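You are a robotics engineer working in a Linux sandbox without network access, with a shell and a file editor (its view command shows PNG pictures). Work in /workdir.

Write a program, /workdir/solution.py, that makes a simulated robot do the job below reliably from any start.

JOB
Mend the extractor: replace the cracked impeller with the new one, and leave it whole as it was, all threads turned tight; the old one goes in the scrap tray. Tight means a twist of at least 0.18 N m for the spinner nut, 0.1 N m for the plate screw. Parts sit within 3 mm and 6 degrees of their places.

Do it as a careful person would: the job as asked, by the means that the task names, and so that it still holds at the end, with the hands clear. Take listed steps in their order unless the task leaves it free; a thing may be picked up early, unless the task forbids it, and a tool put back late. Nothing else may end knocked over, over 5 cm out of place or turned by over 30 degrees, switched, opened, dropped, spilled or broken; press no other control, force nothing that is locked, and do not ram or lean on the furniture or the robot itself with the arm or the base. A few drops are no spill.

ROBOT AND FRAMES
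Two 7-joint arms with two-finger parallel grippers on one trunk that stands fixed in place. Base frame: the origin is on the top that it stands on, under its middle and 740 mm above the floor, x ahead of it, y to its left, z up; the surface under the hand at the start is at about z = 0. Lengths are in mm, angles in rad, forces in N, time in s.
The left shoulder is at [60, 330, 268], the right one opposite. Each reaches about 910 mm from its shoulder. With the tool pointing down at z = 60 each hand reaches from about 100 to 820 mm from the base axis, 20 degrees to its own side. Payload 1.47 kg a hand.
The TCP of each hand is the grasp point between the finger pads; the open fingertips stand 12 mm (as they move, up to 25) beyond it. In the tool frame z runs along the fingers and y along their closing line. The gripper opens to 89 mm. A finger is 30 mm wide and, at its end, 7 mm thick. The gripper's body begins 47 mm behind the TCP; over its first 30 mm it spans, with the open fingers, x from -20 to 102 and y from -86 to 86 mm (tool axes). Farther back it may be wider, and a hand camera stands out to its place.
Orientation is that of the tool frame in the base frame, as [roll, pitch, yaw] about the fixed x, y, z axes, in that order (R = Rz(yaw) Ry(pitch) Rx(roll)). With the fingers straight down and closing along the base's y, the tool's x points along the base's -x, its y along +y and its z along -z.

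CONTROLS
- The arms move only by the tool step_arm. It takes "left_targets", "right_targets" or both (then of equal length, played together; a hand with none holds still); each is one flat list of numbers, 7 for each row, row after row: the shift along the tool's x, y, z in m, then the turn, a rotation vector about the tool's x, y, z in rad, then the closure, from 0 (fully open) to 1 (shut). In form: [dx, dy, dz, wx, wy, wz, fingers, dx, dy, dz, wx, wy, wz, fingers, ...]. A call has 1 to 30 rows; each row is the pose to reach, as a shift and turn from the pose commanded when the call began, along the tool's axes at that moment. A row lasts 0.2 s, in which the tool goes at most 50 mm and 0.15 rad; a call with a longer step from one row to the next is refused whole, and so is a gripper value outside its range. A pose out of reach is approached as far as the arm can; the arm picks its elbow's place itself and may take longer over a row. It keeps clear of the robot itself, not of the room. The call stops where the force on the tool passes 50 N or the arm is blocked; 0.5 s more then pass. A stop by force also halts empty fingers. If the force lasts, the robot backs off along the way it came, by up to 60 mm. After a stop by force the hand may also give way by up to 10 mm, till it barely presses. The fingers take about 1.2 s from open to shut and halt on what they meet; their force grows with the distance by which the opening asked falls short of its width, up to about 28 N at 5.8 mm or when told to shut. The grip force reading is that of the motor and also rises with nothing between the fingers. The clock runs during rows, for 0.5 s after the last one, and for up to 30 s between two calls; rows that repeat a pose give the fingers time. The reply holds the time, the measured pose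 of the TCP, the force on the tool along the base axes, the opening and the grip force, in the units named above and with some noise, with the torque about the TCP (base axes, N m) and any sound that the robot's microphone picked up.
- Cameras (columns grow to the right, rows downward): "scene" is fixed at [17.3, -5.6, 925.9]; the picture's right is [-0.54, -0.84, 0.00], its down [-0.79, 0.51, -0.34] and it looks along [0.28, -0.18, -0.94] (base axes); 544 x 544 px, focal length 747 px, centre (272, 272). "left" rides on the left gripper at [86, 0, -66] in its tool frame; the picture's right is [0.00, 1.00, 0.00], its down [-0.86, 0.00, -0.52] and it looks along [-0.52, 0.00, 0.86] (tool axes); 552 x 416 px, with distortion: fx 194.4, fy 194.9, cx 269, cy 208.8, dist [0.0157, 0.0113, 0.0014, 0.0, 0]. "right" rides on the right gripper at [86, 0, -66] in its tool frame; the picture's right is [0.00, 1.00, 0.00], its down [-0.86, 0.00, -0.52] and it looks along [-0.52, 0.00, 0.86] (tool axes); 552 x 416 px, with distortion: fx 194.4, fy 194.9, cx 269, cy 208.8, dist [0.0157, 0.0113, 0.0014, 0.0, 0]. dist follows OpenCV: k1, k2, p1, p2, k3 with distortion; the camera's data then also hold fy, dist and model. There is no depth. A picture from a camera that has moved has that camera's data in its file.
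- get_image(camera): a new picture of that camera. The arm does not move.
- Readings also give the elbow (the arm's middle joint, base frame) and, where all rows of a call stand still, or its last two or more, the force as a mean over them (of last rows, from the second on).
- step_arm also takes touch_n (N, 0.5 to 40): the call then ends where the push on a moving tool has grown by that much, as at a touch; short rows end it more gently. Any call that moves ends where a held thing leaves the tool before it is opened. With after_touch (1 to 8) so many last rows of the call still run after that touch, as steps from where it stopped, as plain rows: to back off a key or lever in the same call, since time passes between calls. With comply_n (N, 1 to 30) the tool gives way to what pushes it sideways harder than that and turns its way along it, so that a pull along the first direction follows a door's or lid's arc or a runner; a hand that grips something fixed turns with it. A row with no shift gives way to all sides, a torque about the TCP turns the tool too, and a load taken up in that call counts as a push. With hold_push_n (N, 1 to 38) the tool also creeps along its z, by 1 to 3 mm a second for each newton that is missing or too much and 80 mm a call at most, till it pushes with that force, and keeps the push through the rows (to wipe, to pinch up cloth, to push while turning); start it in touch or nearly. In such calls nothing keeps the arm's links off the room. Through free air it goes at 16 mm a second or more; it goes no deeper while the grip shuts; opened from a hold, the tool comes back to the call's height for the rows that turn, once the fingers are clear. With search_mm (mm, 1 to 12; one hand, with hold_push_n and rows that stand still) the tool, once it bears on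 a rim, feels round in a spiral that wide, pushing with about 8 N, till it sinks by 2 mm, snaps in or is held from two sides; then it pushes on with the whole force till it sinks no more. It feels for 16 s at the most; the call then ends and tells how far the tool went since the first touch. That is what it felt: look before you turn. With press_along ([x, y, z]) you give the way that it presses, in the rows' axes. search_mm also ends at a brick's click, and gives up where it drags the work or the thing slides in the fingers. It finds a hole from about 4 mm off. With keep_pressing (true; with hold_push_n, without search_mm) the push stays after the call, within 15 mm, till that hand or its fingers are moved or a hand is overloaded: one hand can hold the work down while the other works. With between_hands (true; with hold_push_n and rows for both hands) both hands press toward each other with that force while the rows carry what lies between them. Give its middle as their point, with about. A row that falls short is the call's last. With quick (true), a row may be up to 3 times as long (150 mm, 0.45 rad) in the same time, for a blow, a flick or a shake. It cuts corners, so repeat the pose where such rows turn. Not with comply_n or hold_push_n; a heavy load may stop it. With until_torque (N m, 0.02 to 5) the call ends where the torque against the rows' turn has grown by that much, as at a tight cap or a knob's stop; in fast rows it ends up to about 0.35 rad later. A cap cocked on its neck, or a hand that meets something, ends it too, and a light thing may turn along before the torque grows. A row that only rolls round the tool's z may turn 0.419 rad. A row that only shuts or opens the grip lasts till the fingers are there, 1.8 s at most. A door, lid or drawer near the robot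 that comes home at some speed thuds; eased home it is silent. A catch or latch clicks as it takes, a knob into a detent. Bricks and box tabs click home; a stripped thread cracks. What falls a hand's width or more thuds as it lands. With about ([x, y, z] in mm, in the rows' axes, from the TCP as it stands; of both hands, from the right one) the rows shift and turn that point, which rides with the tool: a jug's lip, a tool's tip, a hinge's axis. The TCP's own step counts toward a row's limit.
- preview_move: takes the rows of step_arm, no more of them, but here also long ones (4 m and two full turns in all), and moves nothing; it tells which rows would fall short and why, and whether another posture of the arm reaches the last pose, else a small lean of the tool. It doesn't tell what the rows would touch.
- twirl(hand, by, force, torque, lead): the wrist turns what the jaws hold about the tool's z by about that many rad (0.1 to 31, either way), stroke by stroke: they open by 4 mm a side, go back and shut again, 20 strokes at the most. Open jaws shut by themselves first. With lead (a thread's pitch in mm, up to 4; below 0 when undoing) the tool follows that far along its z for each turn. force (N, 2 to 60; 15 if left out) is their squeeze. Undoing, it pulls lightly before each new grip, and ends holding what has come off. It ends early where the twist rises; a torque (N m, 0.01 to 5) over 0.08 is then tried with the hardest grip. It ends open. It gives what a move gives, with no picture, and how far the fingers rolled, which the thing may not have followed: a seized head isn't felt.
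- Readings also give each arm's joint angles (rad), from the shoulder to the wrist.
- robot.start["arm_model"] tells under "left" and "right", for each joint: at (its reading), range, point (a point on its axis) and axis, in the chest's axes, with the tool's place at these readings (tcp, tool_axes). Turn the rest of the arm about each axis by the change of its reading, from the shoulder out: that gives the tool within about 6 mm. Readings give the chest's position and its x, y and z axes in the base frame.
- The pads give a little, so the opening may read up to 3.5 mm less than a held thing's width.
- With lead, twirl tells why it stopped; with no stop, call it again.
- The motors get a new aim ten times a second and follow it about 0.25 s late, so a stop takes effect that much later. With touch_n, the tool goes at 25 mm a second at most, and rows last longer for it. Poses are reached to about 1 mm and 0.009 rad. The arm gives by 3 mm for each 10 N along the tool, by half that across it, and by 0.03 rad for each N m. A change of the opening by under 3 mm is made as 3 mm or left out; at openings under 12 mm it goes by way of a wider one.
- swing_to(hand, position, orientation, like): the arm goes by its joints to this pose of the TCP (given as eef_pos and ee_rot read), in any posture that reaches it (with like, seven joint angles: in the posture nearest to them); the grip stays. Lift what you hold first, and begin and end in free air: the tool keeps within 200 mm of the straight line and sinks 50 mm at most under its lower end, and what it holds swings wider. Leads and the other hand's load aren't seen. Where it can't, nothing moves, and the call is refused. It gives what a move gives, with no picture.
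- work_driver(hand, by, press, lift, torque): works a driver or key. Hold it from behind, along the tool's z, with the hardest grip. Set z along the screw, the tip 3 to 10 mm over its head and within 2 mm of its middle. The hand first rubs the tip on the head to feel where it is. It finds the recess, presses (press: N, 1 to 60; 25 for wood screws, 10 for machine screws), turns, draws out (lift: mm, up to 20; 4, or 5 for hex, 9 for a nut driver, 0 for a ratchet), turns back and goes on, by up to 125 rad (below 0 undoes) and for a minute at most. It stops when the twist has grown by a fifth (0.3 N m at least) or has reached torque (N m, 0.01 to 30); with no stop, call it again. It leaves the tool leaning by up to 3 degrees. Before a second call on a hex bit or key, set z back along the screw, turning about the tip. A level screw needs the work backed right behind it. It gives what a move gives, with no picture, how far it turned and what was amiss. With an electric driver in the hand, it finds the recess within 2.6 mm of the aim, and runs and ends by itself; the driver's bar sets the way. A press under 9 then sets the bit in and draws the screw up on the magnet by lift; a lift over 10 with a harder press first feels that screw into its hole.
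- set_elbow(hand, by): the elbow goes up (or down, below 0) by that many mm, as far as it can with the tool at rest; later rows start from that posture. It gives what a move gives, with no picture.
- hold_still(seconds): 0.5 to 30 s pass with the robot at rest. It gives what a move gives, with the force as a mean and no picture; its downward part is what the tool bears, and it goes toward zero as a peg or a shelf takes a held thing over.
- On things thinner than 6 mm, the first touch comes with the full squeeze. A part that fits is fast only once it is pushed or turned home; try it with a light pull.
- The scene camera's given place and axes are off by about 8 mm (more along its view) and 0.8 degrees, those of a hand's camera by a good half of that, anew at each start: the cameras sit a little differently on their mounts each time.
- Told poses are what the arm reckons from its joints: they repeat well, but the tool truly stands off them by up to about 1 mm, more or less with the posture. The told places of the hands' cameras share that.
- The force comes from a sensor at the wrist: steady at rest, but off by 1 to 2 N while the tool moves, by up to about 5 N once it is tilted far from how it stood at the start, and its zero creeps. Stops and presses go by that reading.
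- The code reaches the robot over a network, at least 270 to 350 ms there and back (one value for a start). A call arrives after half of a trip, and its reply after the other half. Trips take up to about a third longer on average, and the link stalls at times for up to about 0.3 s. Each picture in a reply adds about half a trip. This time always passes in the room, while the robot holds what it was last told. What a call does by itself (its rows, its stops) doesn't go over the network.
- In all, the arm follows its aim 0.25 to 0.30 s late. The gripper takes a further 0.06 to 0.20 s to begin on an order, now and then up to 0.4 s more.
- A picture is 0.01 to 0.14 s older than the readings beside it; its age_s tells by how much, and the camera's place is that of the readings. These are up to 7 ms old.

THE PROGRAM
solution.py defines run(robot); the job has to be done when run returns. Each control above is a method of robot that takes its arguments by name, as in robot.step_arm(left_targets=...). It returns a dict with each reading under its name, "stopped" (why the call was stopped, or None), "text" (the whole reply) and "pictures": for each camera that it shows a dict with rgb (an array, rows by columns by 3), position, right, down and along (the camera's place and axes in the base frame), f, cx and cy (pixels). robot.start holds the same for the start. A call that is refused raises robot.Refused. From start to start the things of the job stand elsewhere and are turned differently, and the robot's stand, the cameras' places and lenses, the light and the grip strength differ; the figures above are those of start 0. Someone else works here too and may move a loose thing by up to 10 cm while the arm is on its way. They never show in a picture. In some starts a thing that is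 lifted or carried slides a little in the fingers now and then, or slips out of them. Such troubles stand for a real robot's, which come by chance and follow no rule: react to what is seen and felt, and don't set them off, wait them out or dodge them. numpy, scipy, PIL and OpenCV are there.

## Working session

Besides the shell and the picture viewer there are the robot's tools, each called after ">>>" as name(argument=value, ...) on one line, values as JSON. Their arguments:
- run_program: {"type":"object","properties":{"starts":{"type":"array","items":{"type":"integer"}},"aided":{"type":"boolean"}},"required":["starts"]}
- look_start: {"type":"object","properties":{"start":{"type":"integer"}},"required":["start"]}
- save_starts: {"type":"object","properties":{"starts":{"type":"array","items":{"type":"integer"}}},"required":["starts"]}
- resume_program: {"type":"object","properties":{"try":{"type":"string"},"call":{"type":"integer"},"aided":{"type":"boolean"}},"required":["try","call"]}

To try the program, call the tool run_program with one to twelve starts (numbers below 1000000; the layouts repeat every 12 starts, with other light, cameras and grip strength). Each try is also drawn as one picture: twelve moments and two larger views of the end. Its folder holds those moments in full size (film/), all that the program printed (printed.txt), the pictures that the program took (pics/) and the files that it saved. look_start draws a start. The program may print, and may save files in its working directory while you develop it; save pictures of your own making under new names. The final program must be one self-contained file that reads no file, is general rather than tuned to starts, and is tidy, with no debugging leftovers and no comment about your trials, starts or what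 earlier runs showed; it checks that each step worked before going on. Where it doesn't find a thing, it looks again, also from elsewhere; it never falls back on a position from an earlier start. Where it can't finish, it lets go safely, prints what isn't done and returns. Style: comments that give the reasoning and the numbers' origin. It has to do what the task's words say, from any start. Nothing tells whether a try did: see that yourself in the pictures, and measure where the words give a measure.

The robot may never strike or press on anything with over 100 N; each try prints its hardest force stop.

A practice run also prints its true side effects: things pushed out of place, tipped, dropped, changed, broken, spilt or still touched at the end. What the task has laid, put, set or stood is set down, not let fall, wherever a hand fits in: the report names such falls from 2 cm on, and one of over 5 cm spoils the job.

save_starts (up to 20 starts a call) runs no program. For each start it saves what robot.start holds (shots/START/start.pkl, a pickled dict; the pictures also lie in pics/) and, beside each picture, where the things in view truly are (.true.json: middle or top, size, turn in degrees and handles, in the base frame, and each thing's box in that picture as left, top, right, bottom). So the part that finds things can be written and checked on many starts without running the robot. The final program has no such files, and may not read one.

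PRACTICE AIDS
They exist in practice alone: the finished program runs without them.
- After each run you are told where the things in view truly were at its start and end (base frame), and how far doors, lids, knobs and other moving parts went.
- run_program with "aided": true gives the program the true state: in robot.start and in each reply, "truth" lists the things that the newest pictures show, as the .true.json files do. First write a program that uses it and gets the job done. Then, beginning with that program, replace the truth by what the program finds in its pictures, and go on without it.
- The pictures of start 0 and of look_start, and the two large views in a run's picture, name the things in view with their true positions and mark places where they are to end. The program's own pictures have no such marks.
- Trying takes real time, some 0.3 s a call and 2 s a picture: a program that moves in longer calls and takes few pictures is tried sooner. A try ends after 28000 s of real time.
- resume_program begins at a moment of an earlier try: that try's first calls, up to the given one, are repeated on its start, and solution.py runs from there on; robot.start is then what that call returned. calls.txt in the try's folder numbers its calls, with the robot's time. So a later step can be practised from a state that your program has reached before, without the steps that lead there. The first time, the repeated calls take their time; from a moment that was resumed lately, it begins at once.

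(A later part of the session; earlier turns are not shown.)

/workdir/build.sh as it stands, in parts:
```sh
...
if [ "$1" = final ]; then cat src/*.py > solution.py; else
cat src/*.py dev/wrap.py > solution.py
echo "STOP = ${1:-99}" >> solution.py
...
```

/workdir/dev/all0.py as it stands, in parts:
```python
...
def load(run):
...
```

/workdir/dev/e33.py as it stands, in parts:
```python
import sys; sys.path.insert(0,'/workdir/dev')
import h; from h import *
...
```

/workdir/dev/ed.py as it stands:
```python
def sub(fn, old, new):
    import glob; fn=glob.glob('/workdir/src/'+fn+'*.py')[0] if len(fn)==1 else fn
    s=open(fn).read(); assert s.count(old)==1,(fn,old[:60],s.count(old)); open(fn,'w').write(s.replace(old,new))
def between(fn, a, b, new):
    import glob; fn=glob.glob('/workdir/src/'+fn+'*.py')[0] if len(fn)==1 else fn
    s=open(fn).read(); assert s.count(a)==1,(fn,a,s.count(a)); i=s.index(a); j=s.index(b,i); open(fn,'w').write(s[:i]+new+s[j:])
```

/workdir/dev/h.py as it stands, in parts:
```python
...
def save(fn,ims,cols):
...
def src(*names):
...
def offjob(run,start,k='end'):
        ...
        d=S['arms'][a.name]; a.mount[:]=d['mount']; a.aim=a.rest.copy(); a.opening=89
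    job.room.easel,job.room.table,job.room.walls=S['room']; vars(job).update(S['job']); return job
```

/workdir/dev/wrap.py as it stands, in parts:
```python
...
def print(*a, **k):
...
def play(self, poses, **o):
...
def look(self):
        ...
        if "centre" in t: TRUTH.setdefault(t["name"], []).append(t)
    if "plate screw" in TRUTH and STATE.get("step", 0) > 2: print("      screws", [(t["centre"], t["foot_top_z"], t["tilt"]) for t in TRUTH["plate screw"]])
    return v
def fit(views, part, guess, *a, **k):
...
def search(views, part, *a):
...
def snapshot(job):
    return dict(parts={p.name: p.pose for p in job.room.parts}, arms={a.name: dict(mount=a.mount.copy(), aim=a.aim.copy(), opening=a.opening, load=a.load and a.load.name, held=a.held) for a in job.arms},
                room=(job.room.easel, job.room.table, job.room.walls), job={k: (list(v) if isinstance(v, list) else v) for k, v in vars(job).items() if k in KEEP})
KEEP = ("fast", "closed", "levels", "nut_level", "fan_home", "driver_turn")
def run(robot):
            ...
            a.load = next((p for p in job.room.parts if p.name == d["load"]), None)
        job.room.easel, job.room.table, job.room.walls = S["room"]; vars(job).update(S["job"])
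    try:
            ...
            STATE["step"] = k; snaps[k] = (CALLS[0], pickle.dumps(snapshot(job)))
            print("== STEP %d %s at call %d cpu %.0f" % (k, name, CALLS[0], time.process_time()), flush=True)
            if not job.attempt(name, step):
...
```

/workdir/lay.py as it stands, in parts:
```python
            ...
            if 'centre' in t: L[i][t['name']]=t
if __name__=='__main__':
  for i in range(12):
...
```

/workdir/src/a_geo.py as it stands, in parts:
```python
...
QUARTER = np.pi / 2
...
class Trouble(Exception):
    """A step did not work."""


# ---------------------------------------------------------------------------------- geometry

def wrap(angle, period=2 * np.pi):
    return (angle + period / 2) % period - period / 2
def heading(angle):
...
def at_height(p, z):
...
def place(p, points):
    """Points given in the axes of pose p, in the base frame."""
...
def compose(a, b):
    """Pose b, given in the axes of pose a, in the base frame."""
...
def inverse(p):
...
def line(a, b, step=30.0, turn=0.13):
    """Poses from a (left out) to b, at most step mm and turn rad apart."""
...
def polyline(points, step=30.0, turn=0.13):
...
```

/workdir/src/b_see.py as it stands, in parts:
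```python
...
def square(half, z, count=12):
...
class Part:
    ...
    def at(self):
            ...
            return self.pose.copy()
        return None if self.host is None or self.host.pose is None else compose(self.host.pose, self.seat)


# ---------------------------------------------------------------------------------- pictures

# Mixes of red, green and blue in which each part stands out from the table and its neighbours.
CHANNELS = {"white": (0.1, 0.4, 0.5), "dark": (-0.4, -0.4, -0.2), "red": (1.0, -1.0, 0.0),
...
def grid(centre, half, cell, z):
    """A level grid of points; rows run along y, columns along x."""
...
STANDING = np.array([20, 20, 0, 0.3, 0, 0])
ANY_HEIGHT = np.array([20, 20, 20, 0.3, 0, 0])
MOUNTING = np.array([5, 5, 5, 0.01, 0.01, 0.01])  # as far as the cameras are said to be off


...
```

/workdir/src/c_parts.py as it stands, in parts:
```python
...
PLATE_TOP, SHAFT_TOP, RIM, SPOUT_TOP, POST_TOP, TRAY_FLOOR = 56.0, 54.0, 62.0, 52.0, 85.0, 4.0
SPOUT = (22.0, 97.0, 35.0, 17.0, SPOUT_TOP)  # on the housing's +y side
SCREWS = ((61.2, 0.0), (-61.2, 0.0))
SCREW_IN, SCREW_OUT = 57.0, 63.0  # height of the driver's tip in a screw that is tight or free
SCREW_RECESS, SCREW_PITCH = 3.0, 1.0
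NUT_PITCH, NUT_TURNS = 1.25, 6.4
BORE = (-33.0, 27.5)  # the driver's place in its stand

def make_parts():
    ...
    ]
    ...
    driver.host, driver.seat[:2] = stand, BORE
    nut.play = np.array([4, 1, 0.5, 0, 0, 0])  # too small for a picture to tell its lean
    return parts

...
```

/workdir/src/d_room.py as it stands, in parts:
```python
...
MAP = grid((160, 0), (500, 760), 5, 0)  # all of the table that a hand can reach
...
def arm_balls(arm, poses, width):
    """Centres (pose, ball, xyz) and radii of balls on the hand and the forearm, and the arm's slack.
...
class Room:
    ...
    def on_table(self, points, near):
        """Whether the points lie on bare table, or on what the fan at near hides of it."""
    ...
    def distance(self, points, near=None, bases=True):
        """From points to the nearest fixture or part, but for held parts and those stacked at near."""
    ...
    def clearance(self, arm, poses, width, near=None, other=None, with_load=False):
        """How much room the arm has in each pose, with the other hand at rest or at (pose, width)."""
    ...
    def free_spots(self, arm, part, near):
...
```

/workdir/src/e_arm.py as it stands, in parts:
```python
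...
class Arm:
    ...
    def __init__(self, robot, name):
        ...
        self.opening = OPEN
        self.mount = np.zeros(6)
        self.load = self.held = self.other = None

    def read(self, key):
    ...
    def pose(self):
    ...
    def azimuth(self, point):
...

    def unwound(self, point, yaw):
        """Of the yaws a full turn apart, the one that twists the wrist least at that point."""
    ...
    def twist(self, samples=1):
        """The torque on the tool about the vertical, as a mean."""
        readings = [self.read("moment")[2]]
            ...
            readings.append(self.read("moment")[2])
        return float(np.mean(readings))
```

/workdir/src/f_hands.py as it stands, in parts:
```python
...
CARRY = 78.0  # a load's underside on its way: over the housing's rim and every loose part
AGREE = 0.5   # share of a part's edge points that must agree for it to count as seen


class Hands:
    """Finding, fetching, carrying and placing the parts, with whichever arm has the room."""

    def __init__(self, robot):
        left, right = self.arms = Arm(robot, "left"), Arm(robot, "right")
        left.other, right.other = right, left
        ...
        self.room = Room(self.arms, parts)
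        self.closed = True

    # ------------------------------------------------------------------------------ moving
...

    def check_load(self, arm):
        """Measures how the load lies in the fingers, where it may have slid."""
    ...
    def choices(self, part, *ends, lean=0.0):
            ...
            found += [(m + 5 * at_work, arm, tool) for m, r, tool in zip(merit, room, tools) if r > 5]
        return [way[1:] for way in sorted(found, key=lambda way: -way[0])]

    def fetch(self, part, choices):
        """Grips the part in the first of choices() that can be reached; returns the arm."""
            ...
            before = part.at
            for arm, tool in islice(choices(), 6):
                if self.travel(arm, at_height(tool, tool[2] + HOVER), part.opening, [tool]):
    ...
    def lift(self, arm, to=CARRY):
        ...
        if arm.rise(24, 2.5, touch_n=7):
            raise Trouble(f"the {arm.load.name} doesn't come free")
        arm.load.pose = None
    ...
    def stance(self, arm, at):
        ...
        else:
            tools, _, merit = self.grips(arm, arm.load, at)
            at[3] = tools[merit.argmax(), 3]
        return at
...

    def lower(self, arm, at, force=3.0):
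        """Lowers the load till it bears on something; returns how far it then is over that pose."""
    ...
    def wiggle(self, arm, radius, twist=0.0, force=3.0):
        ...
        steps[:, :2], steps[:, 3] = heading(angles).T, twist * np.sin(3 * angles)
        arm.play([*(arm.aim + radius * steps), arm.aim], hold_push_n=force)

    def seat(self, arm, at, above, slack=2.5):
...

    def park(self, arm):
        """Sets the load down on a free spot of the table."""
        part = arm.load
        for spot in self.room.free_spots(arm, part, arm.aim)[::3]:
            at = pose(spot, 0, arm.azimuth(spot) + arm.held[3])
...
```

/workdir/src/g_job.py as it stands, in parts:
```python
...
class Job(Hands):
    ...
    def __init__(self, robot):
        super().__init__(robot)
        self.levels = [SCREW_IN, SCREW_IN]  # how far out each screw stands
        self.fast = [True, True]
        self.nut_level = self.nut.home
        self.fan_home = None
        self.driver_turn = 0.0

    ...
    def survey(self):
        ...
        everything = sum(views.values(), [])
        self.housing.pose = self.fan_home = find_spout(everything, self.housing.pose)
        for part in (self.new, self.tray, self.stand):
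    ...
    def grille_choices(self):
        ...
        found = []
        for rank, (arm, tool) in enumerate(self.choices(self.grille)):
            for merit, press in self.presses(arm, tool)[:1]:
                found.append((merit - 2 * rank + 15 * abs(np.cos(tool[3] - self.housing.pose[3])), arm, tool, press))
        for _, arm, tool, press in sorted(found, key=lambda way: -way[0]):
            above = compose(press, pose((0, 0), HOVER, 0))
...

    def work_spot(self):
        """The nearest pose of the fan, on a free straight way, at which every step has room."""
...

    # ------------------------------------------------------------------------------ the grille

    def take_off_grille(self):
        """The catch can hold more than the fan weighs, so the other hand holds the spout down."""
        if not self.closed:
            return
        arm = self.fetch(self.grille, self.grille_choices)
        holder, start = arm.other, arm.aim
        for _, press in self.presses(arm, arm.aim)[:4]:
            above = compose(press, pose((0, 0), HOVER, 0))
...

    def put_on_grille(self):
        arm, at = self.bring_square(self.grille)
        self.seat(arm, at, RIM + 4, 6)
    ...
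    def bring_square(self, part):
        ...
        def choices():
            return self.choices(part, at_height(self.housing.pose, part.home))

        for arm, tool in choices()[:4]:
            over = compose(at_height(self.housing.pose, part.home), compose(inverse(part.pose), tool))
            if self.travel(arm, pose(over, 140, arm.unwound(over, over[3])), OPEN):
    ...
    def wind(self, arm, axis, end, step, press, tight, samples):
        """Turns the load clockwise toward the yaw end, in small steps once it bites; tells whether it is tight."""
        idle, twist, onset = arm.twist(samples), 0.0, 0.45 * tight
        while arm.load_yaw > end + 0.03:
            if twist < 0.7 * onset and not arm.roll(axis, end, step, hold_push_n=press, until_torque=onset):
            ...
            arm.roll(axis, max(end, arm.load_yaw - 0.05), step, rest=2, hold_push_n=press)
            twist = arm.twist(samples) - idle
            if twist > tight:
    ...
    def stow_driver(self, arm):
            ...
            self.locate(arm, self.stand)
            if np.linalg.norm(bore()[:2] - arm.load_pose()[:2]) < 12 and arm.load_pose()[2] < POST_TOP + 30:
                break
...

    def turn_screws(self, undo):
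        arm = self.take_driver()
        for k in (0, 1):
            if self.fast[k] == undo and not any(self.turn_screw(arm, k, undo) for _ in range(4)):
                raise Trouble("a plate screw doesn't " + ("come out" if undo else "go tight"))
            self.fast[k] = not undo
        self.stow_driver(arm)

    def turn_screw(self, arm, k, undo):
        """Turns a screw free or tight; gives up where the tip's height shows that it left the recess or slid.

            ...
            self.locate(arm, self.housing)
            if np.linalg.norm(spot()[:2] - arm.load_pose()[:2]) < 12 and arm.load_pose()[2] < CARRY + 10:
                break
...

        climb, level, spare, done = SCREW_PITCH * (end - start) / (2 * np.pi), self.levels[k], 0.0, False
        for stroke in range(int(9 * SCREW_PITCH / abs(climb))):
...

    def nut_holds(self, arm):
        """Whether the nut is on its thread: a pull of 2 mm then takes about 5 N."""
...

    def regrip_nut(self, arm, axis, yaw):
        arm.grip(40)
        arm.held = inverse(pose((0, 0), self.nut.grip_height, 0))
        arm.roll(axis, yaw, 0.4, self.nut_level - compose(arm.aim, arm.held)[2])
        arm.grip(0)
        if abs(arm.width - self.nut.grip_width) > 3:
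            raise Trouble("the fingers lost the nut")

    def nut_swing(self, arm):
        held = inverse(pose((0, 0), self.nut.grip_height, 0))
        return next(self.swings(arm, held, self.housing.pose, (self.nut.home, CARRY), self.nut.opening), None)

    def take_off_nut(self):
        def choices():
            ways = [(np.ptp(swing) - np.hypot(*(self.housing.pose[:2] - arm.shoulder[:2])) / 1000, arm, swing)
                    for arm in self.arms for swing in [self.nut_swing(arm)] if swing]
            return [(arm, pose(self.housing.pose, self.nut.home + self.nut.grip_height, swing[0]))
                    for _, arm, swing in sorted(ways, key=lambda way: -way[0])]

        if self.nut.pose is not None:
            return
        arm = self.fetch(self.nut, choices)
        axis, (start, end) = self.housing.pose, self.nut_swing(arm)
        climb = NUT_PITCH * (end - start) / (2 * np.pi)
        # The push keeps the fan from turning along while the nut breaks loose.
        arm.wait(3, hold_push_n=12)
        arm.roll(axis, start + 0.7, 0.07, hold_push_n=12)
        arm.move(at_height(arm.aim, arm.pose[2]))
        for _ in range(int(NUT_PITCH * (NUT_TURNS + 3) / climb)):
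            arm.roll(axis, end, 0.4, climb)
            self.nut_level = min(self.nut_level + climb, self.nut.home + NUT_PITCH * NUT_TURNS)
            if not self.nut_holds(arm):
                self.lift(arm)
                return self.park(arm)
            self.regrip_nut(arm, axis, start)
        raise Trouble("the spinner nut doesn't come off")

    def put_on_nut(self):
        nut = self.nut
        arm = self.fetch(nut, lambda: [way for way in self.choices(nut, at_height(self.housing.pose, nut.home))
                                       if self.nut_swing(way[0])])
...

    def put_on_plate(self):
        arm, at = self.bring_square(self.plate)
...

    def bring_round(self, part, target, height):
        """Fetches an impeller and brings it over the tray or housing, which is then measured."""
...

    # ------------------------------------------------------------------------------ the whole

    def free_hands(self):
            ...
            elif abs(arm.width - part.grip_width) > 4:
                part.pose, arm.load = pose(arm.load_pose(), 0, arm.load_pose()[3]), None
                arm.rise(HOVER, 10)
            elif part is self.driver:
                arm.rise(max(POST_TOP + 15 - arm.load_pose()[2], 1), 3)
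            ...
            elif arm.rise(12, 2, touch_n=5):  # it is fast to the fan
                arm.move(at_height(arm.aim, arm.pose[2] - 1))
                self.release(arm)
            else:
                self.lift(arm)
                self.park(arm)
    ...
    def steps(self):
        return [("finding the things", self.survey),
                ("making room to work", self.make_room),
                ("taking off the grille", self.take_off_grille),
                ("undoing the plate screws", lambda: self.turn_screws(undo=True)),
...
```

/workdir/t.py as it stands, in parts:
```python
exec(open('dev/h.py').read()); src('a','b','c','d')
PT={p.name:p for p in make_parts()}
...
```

```bash
cd /workdir; cp -r src dev/src_035; cat > dev/p1.py <<'EOF'
exec(open('dev/ed.py').read())
sub('a','''    """A step did not work."""
''','''    """A step did not work."""


class Stuck(Trouble):
    """A part that should be free is held fast."""
''')
sub('b','''        return None if self.host is None or self.host.pose is None else compose(self.host.pose, self.seat)
''','''        return None if self.host is None or self.host.pose is None else compose(self.host.pose, self.seat)

    @property
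    def aside(self):
        return self.pose is not None and self.pose[2] < 8
''')
sub('b','''ANY_HEIGHT = np.array([20, 20, 20, 0.3, 0, 0])
''','''ANY_HEIGHT = np.array([20, 20, 20, 0.3, 0, 0])
FALLEN = np.array([20, 20, 10, 0.3, 0.03, 0.03])
''')
sub('c','''SCREW_RECESS, SCREW_PITCH = 3.0, 1.0
''','''SCREW_RECESS, SCREW_PITCH = 3.0, 1.0
SCREW_TURNS = 6.55  # the thread's six turns, and half a turn to be sure
''')
sub('c','''    nut.play =''','''    old.play = new.play = np.array([4, 1, 2, 0, 0.03, 0.003])
    nut.play =''')
# arm
sub('e','''        self.mount = np.zeros(6)
''','''        self.mount, self.idle = np.zeros(6), 0.0
''')
sub('e','''        """The torque on the tool about the vertical, as a mean."""''','''        """The torque on the tool about the vertical since the last tare, as a mean."""''')
sub('e','''        return float(np.mean(readings))
''','''        return float(np.mean(readings)) - self.idle

    def tare(self):
        self.idle += self.twist()
''')
# hands
between('f','''    def check_load(self, arm):''','''    def fetch(self, part, choices):''','''    def find_fallen(self, arm, part):
        """Looks for a part that slipped out: it may be back in its place, on the table or on the fan."""
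        near, views = part.pose, []
        part.pose = None
        home = part.at
        if part is self.driver:  # the next grip shows whether it slid back down its bore
            if np.hypot(*(near - home)[:2]) < 5:
                return
            raise Trouble("the driver has fallen over")
        part.pose = pose(near, 0, near[3])
        for view in self.outlooks(arm, near):
            views.append(view)
            guesses = [search(views, part, z, near, 130 * len(views) ** 0.5)[0] for z in (0, home[2], RIM)]
            found, share = max((fit(views, part, guess, FALLEN) for guess in guesses), key=lambda result: result[1])
            if share > AGREE:
                yaw = near[3] + (wrap(found[3] - near[3], part.period) if part.period else 0)
                part.pose = pose(found, 0, yaw) if found[2] < 6 else np.r_[found[:3], yaw, found[4:]]
                if np.linalg.norm((found - home)[:3]) < 4 and (part is not self.nut or self.nut_on):
                    part.pose = None
                return
        raise Trouble(f"the {part.name} fell and is not to be seen")

    def check_load(self, arm):
        """Measures how the load lies in the fingers, where it may have slid."""
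        part = arm.load
        view = arm.look()
        expected = compose(view.tool, arm.held)
        # In the tool's axes: it can slide along and turn about the closing line, but hardly across it.
        tries = [fit([view], part, compose(view.tool, arm.held + [x, 0, 0, 0, 0, 0]), part.play, 10) for x in (0, -6, 6)]
        found, share = max(tries, key=lambda result: result[1] - 0.02 * np.linalg.norm((result[0] - expected)[:3]))
        if abs(arm.width - part.grip_width) > 4 or share < 0.4:
            raise Trouble(f"the {part.name} is not in the hand as it should be")
        arm.held = compose(inverse(view.tool), found)

    # ------------------------------------------------------------------------------ gripping

    def grips(self, arm, part, at, lean=0.0):
        """Tool poses that grip the part at that pose, the room that each has, and how handy each is."""
        height = at[2] + part.grip_height + 12 * abs(lean)  # a leaning fingertip dips with its corner
        yaws = arm.unwound(at, at[3] + part.grip_turn + np.arange(0, 6.28, part.period or np.pi / 8))
        tools = np.array([pose(at, height, yaw, lean * heading(yaw)) for yaw in yaws])
        room = np.min([self.room.clearance(arm, tools + [0, 0, up, 0, 0, 0], part.opening, at) for up in (0, 90)], 0)
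        strain = 4 * np.abs(yaws - arm.azimuth(at)) + np.abs(arm.radius(at) - HANDY) / 40
        return tools, room, np.minimum(room, 30) - strain

    def choices(self, part, end=None, leans=(0.0, 0.12, 0.22)):
        """Ways (arm, tool pose) to grip the part that will also do at the pose end(arm), the best first.

        Near its own base an arm has room only if the hand leans away from it.
        """
        for lean in leans:
            found = []
            for arm in self.arms:
                tools, room, merit = self.grips(arm, part, part.at, lean)
                if end:  # a round part may be turned at will on its way
                    _, end_room, end_merit = self.grips(arm, part, end(arm), lean)
                    room = np.minimum(room, end_room if part.period else end_room.max())
                    merit = merit + (end_merit if part.period else end_merit.max())
                at_work = np.linalg.norm(arm.aim[:3] - arm.rest[:3]) > 10
                found += [(m + 5 * at_work, arm, tool) for m, r, tool in zip(merit, room, tools) if r > 5]
            yield from best_first(found)[:8]

''')
sub('f','for arm, tool in islice(choices(), 6):','for arm, tool in islice(choices(), 24):')
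sub('f','''            raise Trouble(f"the {arm.load.name} doesn't come free")''','''            raise Stuck(f"the {arm.load.name} doesn't come free")''')
sub('f','''            tools, _, merit = self.grips(arm, arm.load, at)
''','''            tools, _, merit = self.grips(arm, arm.load, at, -arm.held[4])
''')
sub('f','''        arm.play([*(arm.aim + radius * steps), arm.aim], hold_push_n=force)
''','''        circle = arm.carrying(compose(arm.aim, arm.held) + radius * steps)
        arm.play(polyline([arm.aim, *circle, arm.aim], turn=0.14), hold_push_n=force)
''')
sub('f','''AGREE = 0.5   # share of a part's edge points that must agree for it to count as seen
''','''AGREE = 0.5   # share of a part's edge points that must agree for it to count as seen
HANDY = 330.0  # from its own base, where a hand has the most room to turn


def best_first(ways):
    """Sorts (merit, ...) tuples and drops the merits."""
    return [way[1:] for way in sorted(ways, key=lambda way: -way[0])]
''')
sub('f','''        self.closed = True
''','''        self.closed = self.nut_on = True
''')
sub('f','''    def park(self, arm):
        """Sets the load down on a free spot of the table."""
        part = arm.load
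        for spot in self.room.free_spots(arm, part, arm.aim)[::3]:''','''    def park(self, arm, near=None):
        """Sets the load down on a free spot of the table."""
        part = arm.load
        for spot in self.room.free_spots(arm, part, arm.aim if near is None else near)[::3]:''')
sub('e','''    def unwound(self''','''    def radius(self, point):
        return np.hypot(point[0] - self.shoulder[0], point[1] - self.shoulder[1])

    def unwound(self''')
# job
sub('g','''        self.levels = [SCREW_IN, SCREW_IN]  # how far out each screw stands
        self.fast = [True, True]
        self.nut_level = self.nut.home
        self.fan_home = None
''','''        self.levels = [SCREW_IN, SCREW_IN]  # how high each screw stands
        self.turns = [0.0, 0.0]  # how far each has been undone
        self.tight = [True, True]
        self.slid = np.zeros(6)  # how far the fan was slid to make room
''')
sub('g','self.housing.pose = self.fan_home = find_spout','self.housing.pose = find_spout')
sub('g','''        return [way[1:] for way in sorted(found, key=lambda way: -way[0])]

    def presses''','''        return best_first(found)

    def presses''')
sub('g','enumerate(self.choices(self.grille)):','enumerate(self.choices(self.grille, leans=[0.0])):')
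sub('g','''        for _, arm, tool, press in sorted(found, key=lambda way: -way[0]):''','''        for arm, tool, press in best_first(found):''')
between('g','''    def work_spot(self):''','''    # ------------------------------------------------------------------------------ the grille''','''    def workable(self, at):
        """Whether the grille and the screws can be reached with the fan at that pose."""
        real, self.housing.pose = self.housing.pose, at
        fine = bool(self.driver_choices()) and any(self.grille_choices())
        self.housing.pose = real
        return fine

    def work_spot(self):
        """The nearest pose of the fan, on a free straight way, at which the work has room with some to spare."""
        start = self.housing.pose
        spots = grid(start, 200, 20, 0).reshape(-1, 3)
        outline = np.vstack([self.housing.outline, square(SPOUT[2:4], 0, 3)[0] + [*SPOUT[:2], 0]])
        for spot in spots[np.argsort(np.linalg.norm(spots - start[:3], axis=1), kind="stable")]:
            goal = pose(spot, 0, start[3])
            room = [self.room.distance(place(at, outline), start).min() for at in (start, *line(start, goal, 15))]
            spare = 2 if np.allclose(goal, start) else 8  # a slide ends some mm off
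            if (min(room) >= min(room[0], 12) - 1 and (spare == 2 or self.room.on_table(place(goal, outline), start))
                    and all(self.workable(goal + [*(spare * heading(k * QUARTER)), 0, 0, 0, 0]) for k in range(4))):
                return goal
        raise Trouble("there is no room to work on the fan")

    # ------------------------------------------------------------------------------ the fan as a whole

    def slide_fan(self, shift):
        """Slides the closed fan over the table by the grille's boss."""
        def end(_):
            return at_height(self.housing.pose + shift, self.grille.home)

        arm = self.fetch(self.grille, lambda: self.choices(self.grille, end, (0.0, 0.2, 0.3, 0.4)))
        start = self.housing.pose
        try:
            arm.move(arm.aim + shift, 5)
        finally:
            self.housing.pose = pose(arm.load_pose(), 0, start[3])
            self.slid[:2] += (self.housing.pose - start)[:2]
            self.release(arm)
        expected = self.housing.pose
        self.locate(arm, self.housing)
        self.slid[:2] += (self.housing.pose - expected)[:2]

    def make_room(self):
        for _ in range(4):
            shift = self.work_spot() - self.housing.pose
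            if np.linalg.norm(shift) < 1:
                return
            self.slide_fan(shift)
        raise Trouble("the fan doesn't slide to where there is room")

    def restore_fan(self):
        if np.linalg.norm(self.slid) > 12:
            self.slide_fan(-self.slid)
        if np.linalg.norm(self.slid) > 12:
            raise Trouble("the fan did not slide all the way back")

''')
sub('g','''        if not self.closed:
            return
        arm = self.fetch(self.grille, self.grille_choices)
''','''        if not self.closed:
            return self.put_aside(self.grille)
        self.make_room()
        arm = self.fetch(self.grille, self.grille_choices)
''')
sub('g','''    def put_on_grille(self):
''','''    def put_aside(self, part):
        """Takes a part that is free off the fan."""
        if not part.aside:
            arm = self.fetch(part, lambda: self.choices(part))
            self.lift(arm, CARRY + 8)  # the screws hang out below the plate
            self.park(arm)

    def put_on_grille(self):
''')
sub('g','''            return self.choices(part, at_height(self.housing.pose, part.home))

        for arm, tool in choices()[:4]:
            over = compose(at_height(self.housing.pose, part.home), compose(inverse(part.pose), tool))''','''            return self.choices(part, lambda _: at_height(self.housing.pose, part.home))

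        for arm, tool in islice(choices(), 4):
            over = compose(at_height(self.housing.pose, part.home), compose(inverse(part.at), tool))''')
sub('g','''        idle, twist, onset = arm.twist(samples), 0.0, 0.45 * tight
''','''        twist, onset = 0.0, 0.45 * tight
''')
sub('g','twist = arm.twist(samples) - idle','twist = arm.twist(samples)')
between('g','''    def turn_screws(self, undo):''','''    def turn_screw(self''','''    def turn_screws(self, undo):
        todo = [k for k in (0, 1) if (self.turns[k] < SCREW_TURNS if undo else not self.tight[k])]
        if todo:
            arm = self.take_driver()
            for k in todo:
                if not any(self.turn_screw(arm, k, undo) for _ in range(5)):
                    raise Trouble("a plate screw doesn't " + ("come out" if undo else "go tight"))
            self.stow_driver(arm)

''')
between('g','''        climb, level, spare, done =''','''    def nut_holds(self''','''        turn, done = (end - start) / (2 * np.pi), False
        for stroke in range(int((SCREW_TURNS + 2.5) / abs(turn))):
            level = self.levels[k]
            arm.tare()
            self.lower(arm, pose(axis, level, start))
            arm.wait(2, hold_push_n=7)
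            if arm.load_pose()[2] > level + 1.5:
                self.wiggle(arm, 1.0, 0.2, 4)
            if undo:  # a screw that is free may jam in its hole, and from 0.3 N m on the fan turns along
                self.tight[k] = False
                bites = arm.roll(axis, end, 0.4, hold_push_n=7, until_torque=0.2 if level > SCREW_IN + 2 else 0.5)
            else:  # fast rows overshoot, so they are kept for where the screw is far from home
                near = level + SCREW_PITCH * turn < SCREW_IN + 1
                bites = self.wind(arm, axis, end, 0.12 if near else 0.4, 9, 0.18, 2)
            tip = arm.load_pose()[2]
            lost = stroke > 0 and abs(tip - np.clip(level + SCREW_PITCH * turn, SCREW_IN, SCREW_OUT)) > 1.5
            if not lost:
                self.levels[k] = tip
                shown = (tip - SCREW_IN) / SCREW_PITCH  # the count of turns has to agree with the height
                turns = self.turns[k] + (arm.load_yaw - start) / (2 * np.pi)
                self.turns[k] = np.clip(turns, shown - 0.6, shown + 1.4)
                if undo and bites and tip > SCREW_OUT - 0.8:
                    self.turns[k] = SCREW_TURNS
                self.tight[k] = not undo and bites and tip < SCREW_IN + 1.2
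                done = self.turns[k] >= SCREW_TURNS if undo else self.tight[k]
            if bites:  # takes the twist off the tip; a screw that binds high up is backed out a little
                back = 0.1 if done or undo else min(QUARTER, abs(arm.load_yaw - start))
                arm.roll(axis, arm.load_yaw - np.sign(turn) * back, 0.1)
            # Slowly off the screw, lest the tip take a free one along.
            arm.move(arm.carrying(pose(axis, max(tip, level) + SCREW_RECESS + 3, arm.load_yaw)), 2)
            if lost or done or bites:
                break
            arm.roll(axis, start, 0.4)
        arm.move(arm.carrying(pose(axis, CARRY, arm.load_yaw)), 2)
        return done

''')
between('g','''    def regrip_nut(self''','''    def put_on_plate(self):''','''    def regrip_nut(self, arm, axis, yaw):
        arm.grip(40)
        arm.held = inverse(pose((0, 0), self.nut.grip_height, 0))
        arm.roll(axis, yaw, 0.4, self.nut.seat[2] - compose(arm.aim, arm.held)[2])
        arm.tare()
        arm.grip(0)
        if abs(arm.width - self.nut.grip_width) > 3:
            raise Trouble("the fingers lost the nut")

    def nut_swing(self, arm):
        held = inverse(pose((0, 0), self.nut.grip_height, 0))
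        return next(self.swings(arm, held, self.housing.pose, (self.nut.home, CARRY), self.nut.opening), None)

    def grip_nut(self):
        """Grips the nut on its shaft at the start of an undoing stroke; returns the arm and that stroke's yaws."""
        def choices():
            ways = best_first([(np.ptp(swing) - arm.radius(self.housing.pose) / 1000, arm, swing)
                               for arm in self.arms for swing in [self.nut_swing(arm)] if swing])
            height = self.nut.seat[2] + self.nut.grip_height
            return [(arm, pose(self.housing.pose, height, swing[0])) for arm, swing in ways]

        arm = self.fetch(self.nut, choices)
        swing = self.nut_swing(arm)
        if swing is None:
            raise Trouble("there is no room to turn the nut")
        return arm, swing

    def take_off_nut(self):
        nut = self.nut
        if not self.nut_on and nut.pose is not None:
            return self.put_aside(nut)
        arm, (start, end) = self.grip_nut()
        axis, climb = self.housing.pose, NUT_PITCH * (end - start) / (2 * np.pi)
        # The push keeps the fan from turning along while the nut breaks loose.
        arm.wait(3, hold_push_n=12)
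        arm.roll(axis, start + 0.7, 0.07, hold_push_n=12)
        arm.move(at_height(arm.aim, arm.pose[2]))
        for _ in range(int(NUT_PITCH * (NUT_TURNS + 3) / climb)):
            arm.roll(axis, end, 0.4, climb)
            nut.seat[2] = min(nut.seat[2] + climb, nut.home + NUT_PITCH * NUT_TURNS)
            if not self.nut_holds(arm):
                self.nut_on = False
                self.lift(arm)
                return self.park(arm)
            self.regrip_nut(arm, axis, start)
        raise Trouble("the spinner nut doesn't come off")

    def start_nut(self):
        """Brings the nut to the shaft and turns it till its thread has caught; returns as grip_nut does."""
        nut = self.nut

        def choices():
            ways = self.choices(nut, lambda _: at_height(self.housing.pose, nut.home))
            return (way for way in ways if self.nut_swing(way[0]))

        arm = self.fetch(nut, choices)
        self.lift(arm)
        for _ in range(3):
            start, end = self.begin_strokes(arm, self.housing.pose, (nut.home, CARRY), False)
            self.locate(arm, self.housing)
            if self.over(arm, self.housing.pose, CARRY):
                break
        self.check_load(arm)
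        axis, nut.seat[2] = self.housing.pose, nut.home + NUT_PITCH * NUT_TURNS
        for radius in (0, 1.0, 1.8, 2.6):
            arm.align(arm.carrying(pose(axis, SHAFT_TOP + 4, start)))
            self.lower(arm, pose(axis, nut.seat[2], start))
            if radius:
                self.wiggle(arm, radius)
            arm.roll(axis, end, 0.3, hold_push_n=4, until_torque=0.25)
            if self.nut_holds(arm):
                nut.seat[2] += NUT_PITCH * (end - start) / (2 * np.pi)
                self.nut_on = True
                return arm, self.nut_swing(arm) or (end, start)
            arm.rise(SHAFT_TOP + 4 - arm.load_pose()[2], 3)
            arm.roll(axis, start, 0.4)
        raise Trouble("the spinner nut doesn't catch its thread")

    def put_on_nut(self):
        nut = self.nut
        arm, (end, start) = self.grip_nut() if self.nut_on else self.start_nut()
        axis, climb = self.housing.pose, NUT_PITCH * (end - start) / (2 * np.pi)
        for _ in range(int(NUT_PITCH * (NUT_TURNS + 2) / -climb)):
            self.regrip_nut(arm, axis, start)
            near = nut.seat[2] + climb < nut.home + 0.6 * NUT_PITCH
            tight = self.wind(arm, axis, end, 0.1 if near else 0.4, 10, 0.22, 4)
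            nut.seat[2] = max(nut.seat[2] + NUT_PITCH * (arm.load_yaw - start) / (2 * np.pi), nut.home)
            if tight:  # a little more, and the twist must still be there
                arm.roll(axis, arm.load_yaw - 0.15, 0.05, rest=2, hold_push_n=10)
                tight = arm.twist(6) > 0.2
            arm.move(at_height(arm.aim, arm.pose[2]))
            if tight:
                self.release(arm)
                if nut.seat[2] < nut.home + 2 * NUT_PITCH:
                    return
                self.take_off_nut()
                raise Trouble("the spinner nut binds before it is down")
        raise Trouble("the spinner nut doesn't go tight")

    # ------------------------------------------------------------------------------ plate and impellers

    def take_off_plate(self):
        self.turn_screws(undo=True)
        try:
            self.put_aside(self.plate)
        except Stuck:  # a screw still holds by its last turn
            self.turns = [SCREW_TURNS - 1.2] * 2
            raise

''')
between('g','''    def bring_round(self''','''    # ------------------------------------------------------------------------------ the whole''','''    def tray_spot(self, arm):
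        """The place in the tray that lies handiest for the arm, 10 mm or more from the tray's walls."""
        spots = place(self.tray.pose, [(x, y, 0) for x in (0, -18, 18) for y in (0, -8, 8)])
        return pose(min(spots, key=lambda spot: abs(arm.radius(spot) - HANDY)), TRAY_FLOOR, 0)

    def bring_round(self, part, target, end):
        """Fetches an impeller and brings it over the pose end(arm) in the tray or housing, which is then measured."""
        if not any(self.choices(part, end)):  # no one grip will do at both ends, so it is set down between the arms
            arm = self.fetch(part, lambda: self.choices(part, leans=(0.0, 0.2) if part.pose is None else (0.0, 0.2, 0.4)))
            self.lift(arm)
            self.park(arm, pose((HANDY, 0), 0, 0))
        arm = self.fetch(part, lambda: self.choices(part, end))
        self.lift(arm)
        for _ in range(3):
            at = self.stance(arm, end(arm))
            if not self.bring(arm, at):
                raise Trouble(f"there is no way to the {target.name} with the {part.name}")
            self.locate(arm, target)
            if self.over(arm, end(arm), CARRY):
                self.check_load(arm)
                return arm, pose(end(arm), at[2], at[3])
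        raise Trouble(f"the {target.name} doesn't stay in one place")

    def scrap_old(self):
        arm, at = self.bring_round(self.old, self.tray, self.tray_spot)
        arm.move(arm.carrying(at_height(at, 45)), 12)
        if self.lower(arm, at) > 6:
            raise Trouble("the old impeller doesn't go down into the tray")
        self.release(arm, TRAY_FLOOR)

    def put_in_new(self):
        arm, at = self.bring_round(self.new, self.housing, lambda _: at_height(self.housing.pose, self.new.home))
        self.seat(arm, at, RIM + 4, 4)
        self.release(arm)

''')
sub('g','''            if np.linalg.norm(bore()[:2] - arm.load_pose()[:2]) < 12 and arm.load_pose()[2] < POST_TOP + 30:''','''            if self.over(arm, bore(), POST_TOP + 15):''')
sub('g','''            if np.linalg.norm(spot()[:2] - arm.load_pose()[:2]) < 12 and arm.load_pose()[2] < CARRY + 10:''','''            if self.over(arm, spot(), CARRY):''')
sub('f','''    def lower(self, arm, at''','''    def over(self, arm, at, height):
        """Whether the load hangs at that height over the pose, which a new look may have moved."""
        return np.linalg.norm((arm.load_pose() - at_height(at, height))[:3]) < 12

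    def lower(self, arm, at''')
sub('g','''                part.pose, arm.load = pose(arm.load_pose(), 0, arm.load_pose()[3]), None
                arm.rise(HOVER, 10)
''','''                part.pose, arm.load = arm.load_pose(), None
                arm.rise(HOVER + 30, 10)
                self.find_fallen(arm, part)
''')
sub('g','''                arm.move(at_height(arm.aim, arm.pose[2] - 1))
                self.release(arm)
''','''                arm.move(at_height(arm.aim, arm.pose[2] - 1))
                self.nut_on |= part is self.nut
                self.release(arm)
''')
sub('g','''                ("making room to work", self.make_room),
''','')
sub('dev/wrap.py','KEEP = ("fast", "closed", "levels", "nut_level", "fan_home", "driver_turn")','KEEP = ("tight", "turns", "closed", "levels", "nut_on", "slid", "driver_turn")')
sub('dev/wrap.py','return dict(parts=','return dict(seat=job.nut.seat.copy(), parts=')
sub('dev/wrap.py','job={k: (list(v) if isinstance(v, list) else v)','job={k: (v.copy() if isinstance(v, (list, np.ndarray)) else v)')
sub('dev/wrap.py','vars(job).update(S["job"])','vars(job).update(S["job"]); job.nut.seat = S["seat"]')
sub('dev/wrap.py','STATE.get("step", 0) > 2','STATE.get("step", 0) > 1')
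sub('dev/h.py',"job.room.easel,job.room.table,job.room.walls=S['room']; vars(job).update(S['job']); return job",
"""job.room.easel,job.room.table,w=S['room']
    job.room.walls=w if len(w)==3 else (*w,max(MAP[job.room.table][:,0].max(),595 if start%12==4 else 0))
    vars(job).update(S['job']); return job""")
EOF
python3 dev/p1.py && ./build.sh 99 && grep -n "sticks" -B22 runs/035_start48/log.txt | cut -c1-200
```

```text
391-  #318 t646 r lower n3 t3 (233.6 -112.8 228.7 y-82.6 l0.0,-1.1) F[-0.1  0.1  0.8] Mz-0.01 w31.6 row 3 (right hand): the force on the tool changed by as much as  
392-  #319 t648 r turn_screw n2 h7 (233.5 -112.7 228.6 y-83.0 l0.0,-1.1) F[-0.1 -0.4  6.6] Mz-0.02 w31.6  
393-  #320 t652 r turn_screw n13 h7 (232.4 -110.5 228.6 y187.0 l-1.1,-0.2) F[ 0.2 -1.4  6.2] Mz-0.02 w31.6  
394-  #321 t653 r turn_screw n4  (231.1 -111.1 233.0 y187.0 l-0.8,-0.3) F[ 0.1  0.2 -0.5] Mz-0.02 w31.6  
395-  #322 t655 r turn_screw n5  (231.3 -111.2 242.0 y187.0 l-0.8,-0.3) F[ 0.  -0.5 -0.5] Mz-0.03 w31.6  
396-  #325 t666 r travel n45  (93.3 -512.2 265.3 y-120.3 l-0.6,-1.1) F[ 0.1  0.2 -0.1] Mz-0.02 w31.6  
397-    search stand (53.8 -525.3 0.0 y58.4 l0.0,0.0) 0.67
398-    fit[42] stand x1 (53.3 -525.2 0.0 y-120.5 l0.0,0.0) share 1.00 moved 0.6 err [ 0.26 -0.15] dyaw 0.5 true z [0.0, 85.0] tilt 0
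399-    fit[42] stand x1 (53.3 -525.2 0.0 y-120.5 l0.0,0.0) share 1.00 moved 0.6 err [ 0.26 -0.15] dyaw 0.5 true z [0.0, 85.0] tilt 0
400-    fit[43] driver x1 (94.4 -509.8 98.4 y-120.8 l-0.1,0.2) share 0.86 moved 1.7 err [2.3  4.51] dyaw 0.2 true z [99.0, 305.0] tilt 87
401-    fit[43] driver x1 (94.9 -509.0 99.3 y-120.8 l-0.4,-0.4) share 0.86 moved 4.4 err [2.14 4.33] dyaw 0.2 true z [99.0, 305.0] tilt 87
402-    fit[43] driver x1 (94.1 -510.4 97.6 y-120.8 l0.2,0.7) share 0.86 moved 6.4 err [2.51 4.75] dyaw 0.2 true z [99.0, 305.0] tilt 87
403-  #328 t669 r gauge_driver n1  (102.2 -518.5 266.2 y-119.8 l-0.6,-1.0) F[-0.3  0.2 -0.4] Mz-0.02 w31.6  
404-  #329 t671 r lower n7 t3 (101.6 -519.0 250.5 y-119.8 l-0.6,-1.2) F[-0.3  0.3  1.1] Mz-0.02 w31.6 row 7 (right hand): the force on the tool changed by as much as  
405-  #330 t673 r gauge_driver n4 h5 (101.1 -518.6 250.5 y-119.8 l-0.9,-1.0) F[ 0.4 -0.2  3.1] Mz-0.02 w31.6  
406-  #332 t675 r gauge_driver n3  (101.4 -518.6 265.1 y-119.8 l-0.6,-1.0) F[ 0.   0.3 -0.3] Mz-0.02 w31.6  
407-    fit[44] driver x1 (103.4 -517.1 85.0 y-120.4 l-0.6,-0.1) share 0.97 moved 0.8 err [2.26 2.76] dyaw -3.4 true z [84.0, 290.0] tilt 87
408-    fit[44] bore x1 (93.5 -510.8 84.9 y-120.4 l0.0,0.0) share 1.00 moved 0.3 
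409-  #333 t676 r align n3  (92.8 -511.5 253.9 y-119.8 l0.1,-1.1) F[-0.1  0.2 -0.1] Mz-0.02 w31.6  
410-  #334 t678 r align n3  (94.2 -512.9 255.0 y-119.8 l0.1,-1.1) F[ 0.1 -0.1 -0.4] Mz-0.02 w31.6  
411-  #335 t680 r lower n6 t3 (94.0 -513.0 233.9 y-119.8 l0.1,-1.1) F[ 0.  -0.1 -0.4] Mz-0.02 w31.6 row 6 (right hand): the force on the tool changed by as much as  
412-  #336 t682 r lower n16 t10 (94.0 -513.5 234.0 y-119.8 l0.0,-1.2) F[-0.2  0.1  0. ] Mz-0.02 w31.6 row 3 (right hand): the force on the tool changed by as much as  
413:While undoing the plate screws: the driver sticks in its stand.
```

```bash
cd /workdir; cat > dev/p2.py <<'EOF'
exec(open('dev/ed.py').read())
between('g','''        if self.lower(arm, at_height(mouth, self.driver.home), 10) > 6:''','''    def turn_screws''','''        for radius in (0, 2, 4):
            if radius:
                self.wiggle(arm, radius, force=6)
            if self.lower(arm, at_height(mouth, self.driver.home), 10) < 6:
                return self.release(arm)
        raise Trouble("the driver sticks in its stand")

''')
between('g','''    def attempt(self, name, step):''','''def run(robot):''','''    def works(self, name, step):
        try:
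            step()
        except (Trouble, self.arms[0].robot.Refused) as trouble:
            print(f"While {name}: {trouble}.")
            return False
        return True

    def attempt(self, name, step):
        for _ in range(4):
            if self.works(name, step):
                return True
            if not any(self.works("freeing the hands", self.free_hands) for _ in range(3)):
                break
        return False


''')
EOF
python3 dev/p2.py; ./build.sh 99
cat > dev/dry.py <<'EOF'
# planning dry run: the robot is replaced by perfect instant motion
import sys; sys.path.insert(0,'/workdir/dev')
import h; from h import *; src(*'abcdefg'); globals().update(vars(h))
LOG=[]
def play(self,poses,**o):
    poses=np.array(poses,ndmin=2); self.aim=poses[-1].copy(); self.reply={'text':'pop snap','stopped':None}; J.rows+=len(poses); J.calls+=1
    return o.get('touch_n')==4
Arm.play=play; Arm.pose=property(lambda s:s.aim.copy()); Arm.push=0.0
def width(s):
    if s.opening: return s.opening
    return s.load.grip_width if s.load else getattr(J,'want',0)
Arm.width=property(width); Arm.twist=lambda s,n=1:0.3; Arm.tare=lambda s:None
Arm.reaches=lambda s,way: bool(arm_balls(s,polyline([s.aim,*way]),30)[2].min()>-3)
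class Dry(Job):
    def locate(s,arm,part): pass
    def check_load(s,arm): pass
    def gauge_driver(s,arm,mark,at,beside): return at
    def lower(s,arm,at,force=3): arm.aim[2]+=at[2]-arm.load_pose()[2]; return 0
    def fetch(s,part,ch):
        s.want=part.grip_width; arm=super().fetch(part,ch); l=np.hypot(*arm.aim[4:])
        LOG.append('%s:%s%s'%(part.name[:3],arm.name[0],'(%.2f)'%l if l>0.02 else '')); return arm
    def park(s,arm,near=None):
        p=arm.load; super().park(arm,near); LOG.append('@%d,%d'%tuple(p.pose[:2]))
    def turn_screw(s,arm,k,undo):
        a,b=s.begin_strokes(arm,place(s.housing.pose,(*SCREWS[k],0)),(SCREW_IN,CARRY),undo); LOG.append('q%d'%round(abs(a-b)/QUARTER))
        arm.roll(arm.load_pose(),b,0.4); s.turns[k]=7*undo; s.tight[k]=not undo; return True
    def nut_holds(s,arm): return s.nut.seat[2]<49.9 or s.step>7
    def wind(s,arm,axis,end,*a): arm.roll(axis,end,0.4); return s.nut.seat[2]<42.5
    def slide_fan(s,shift): LOG.append('slide%d,%d'%tuple(shift[:2])); super().slide_fan(shift)
def dry(run,start,change=None):
    global J
    real=h.Job; h.Job=Dry; Arm.pose=P0; J=job=offjob(run,start,1); h.Job=real; Arm.pose=property(lambda s:s.aim.copy())
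    job.rows=job.calls=0; LOG.clear(); t0=time.process_time()
    job.tight=[True,True]; job.turns=[0,0]; job.slid=np.zeros(6); job.nut_on=True
    if change and not change(job): return None
    ok=True
    for k,(name,step) in enumerate(job.steps()):
        if k==0: continue
        job.step=k+1
        try: step()
        except Trouble as e: LOG.append('FAIL %s: %s'%(name,e)); ok=False; break
        if k==6: job.new.seat[2]=12
    print(start,start%12,'ok' if ok else 'FAIL','cpu %.0f'%(time.process_time()-t0),' '.join(LOG),flush=True); return job
P0=property(lambda s: pose((300,0),300,0))
if __name__=='__main__':
    for s in map(int,sys.argv[2:]): dry(int(sys.argv[1]),s)
EOF
timeout 560 python3 dev/dry.py 35 $(seq 48 59) 2>&1 | tail -30
```

```text
(no output)
```

```bash
cd /workdir; timeout 60 python3 -X faulthandler -c "
import faulthandler; faulthandler.dump_traceback_later(25,exit=True)
import sys; sys.path.insert(0,'dev'); import dry
dry.dry(35,48)" 2>&1 | tail -30
```

```text
48 0 FAIL cpu 2 gri:l FAIL taking off the grille: the other hand missed the spout
```

```bash
cd /workdir; python3 - <<'EOF'
exec(open('dev/ed.py').read())
sub('dev/dry.py',"if __name__=='__main__':","if MAIN:")
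sub('dev/dry.py',"import h; from h","MAIN=__name__=='__main__'\nimport h; from h")
sub('dev/dry.py',"    return o.get('touch_n')==4","    if o.get('touch_n')==4: self.aim[2]+=5.5\n    return o.get('touch_n')==4")
EOF
timeout 500 python3 dev/dry.py 35 $(seq 48 59) 2>&1 | tail -30
```

```text
48 0 ok cpu 3 gri:l @300,180 dri:r q3 q3 pla:r @420,-500 nut:r @320,-40 old:r new:r nut:r pla:r dri:r q3 q3 gri:r
49 1 FAIL cpu 2 gri:r @400,-620 dri:r(0.15) q3 q3 pla:r FAIL taking off the plate: there is no free spot for the plate
50 2 ok cpu 4 gri:r @280,-540 dri:r(0.30) q3 q3 pla:r @500,-480 nut:r @260,160 old:r new:r nut:r pla:r dri:r(0.30) q3 q3 gri:r
51 3 ok cpu 6 gri:r @400,60 dri:r q3 q3 pla:r @380,-640 nut:r @200,200 old:r new:r nut:r pla:r dri:r q3 q3 gri:r
52 4 ok cpu 5 gri:r @280,-300 dri:l q3 q3 pla:l @180,540 nut:r @340,60 old:l new:r(0.12) nut:r pla:l dri:l q3 q3 gri:r
53 5 ok cpu 3 gri:l @300,220 dri:r q3 q3 pla:r @360,-520 nut:r @500,-480 old:r new:r nut:r pla:r dri:r q3 q3 gri:l
54 6 ok cpu 3 gri:r @340,-500 dri:r q3 q3 pla:r @500,-620 nut:r @200,120 old:r new:r nut:r pla:r dri:r q3 q3 gri:r
55 7 FAIL cpu 6 FAIL taking off the grille: there is no room to work on the fan
56 8 FAIL cpu 2 gri:r @420,-540 dri:r q3 q3 pla:r FAIL taking off the plate: there is no free spot for the plate
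57 9 ok cpu 3 gri:l @400,480 dri:l q3 q3 pla:l @100,560 nut:l @320,280 old:l new:l(0.12) nut:l pla:l dri:l q3 q3 gri:l
58 10 FAIL cpu 3 slide80,0 FAIL taking off the grille: no hand can reach the grille
59 11 ok cpu 3 gri:r @220,200 dri:r(0.15) q3 q3 pla:r @460,-500 nut:r @300,-40 old:r new:r nut:r pla:r dri:r(0.15) q3 q3 gri:r
```

```bash
cd /workdir; cat > dev/e43.py <<'EOF'
import sys; sys.path.insert(0,'/workdir/dev')
import dry; from dry import *
def picture(job):
    im=np.zeros((*MAP.shape[:2],3),np.uint8); im[job.room.table]=(150,120,80)
    d=job.room.distance(MAP); im[(d<0)]=im[(d<0)]//2+np.uint8([0,0,110])
    im=cv2.resize(im,None,fx=2,fy=2,interpolation=cv2.INTER_NEAREST)
    px=lambda p:((np.asarray(p)[...,:2]-MAP[0,0,:2])/2.5).astype(np.int32)
    for p in job.room.parts:
        if p.at is not None: cv2.polylines(im,[cv2.convexHull(px(place(p.at,p.outline)))],True,(255,255,255),1)
    return np.ascontiguousarray(im.transpose(1,0,2)[::-1,::-1])
ims=[]
for s in map(int,sys.argv[2:]):
    j=dry(int(sys.argv[1]),s); im=picture(j); cv2.putText(im,str(s),(5,20),0,.7,(255,255,0),2); ims.append(im)
save('/workdir/dev/a.png',ims,3)
EOF
python3 dev/e43.py 35 49 55 56 58 53 54
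```

```text
49 1 FAIL cpu 2 gri:r @400,-620 dri:r(0.15) q3 q3 pla:r FAIL taking off the plate: there is no free spot for the plate
55 7 FAIL cpu 6 FAIL taking off the grille: there is no room to work on the fan
56 8 FAIL cpu 2 gri:r @420,-540 dri:r q3 q3 pla:r FAIL taking off the plate: there is no free spot for the plate
58 10 FAIL cpu 3 slide80,0 FAIL taking off the grille: no hand can reach the grille
53 5 ok cpu 3 gri:l @300,220 dri:r q3 q3 pla:r @360,-520 nut:r @500,-480 old:r new:r nut:r pla:r dri:r q3 q3 gri:l
54 6 ok cpu 3 gri:r @340,-500 dri:r q3 q3 pla:r @500,-620 nut:r @200,120 old:r new:r nut:r pla:r dri:r q3 q3 gri:r
```

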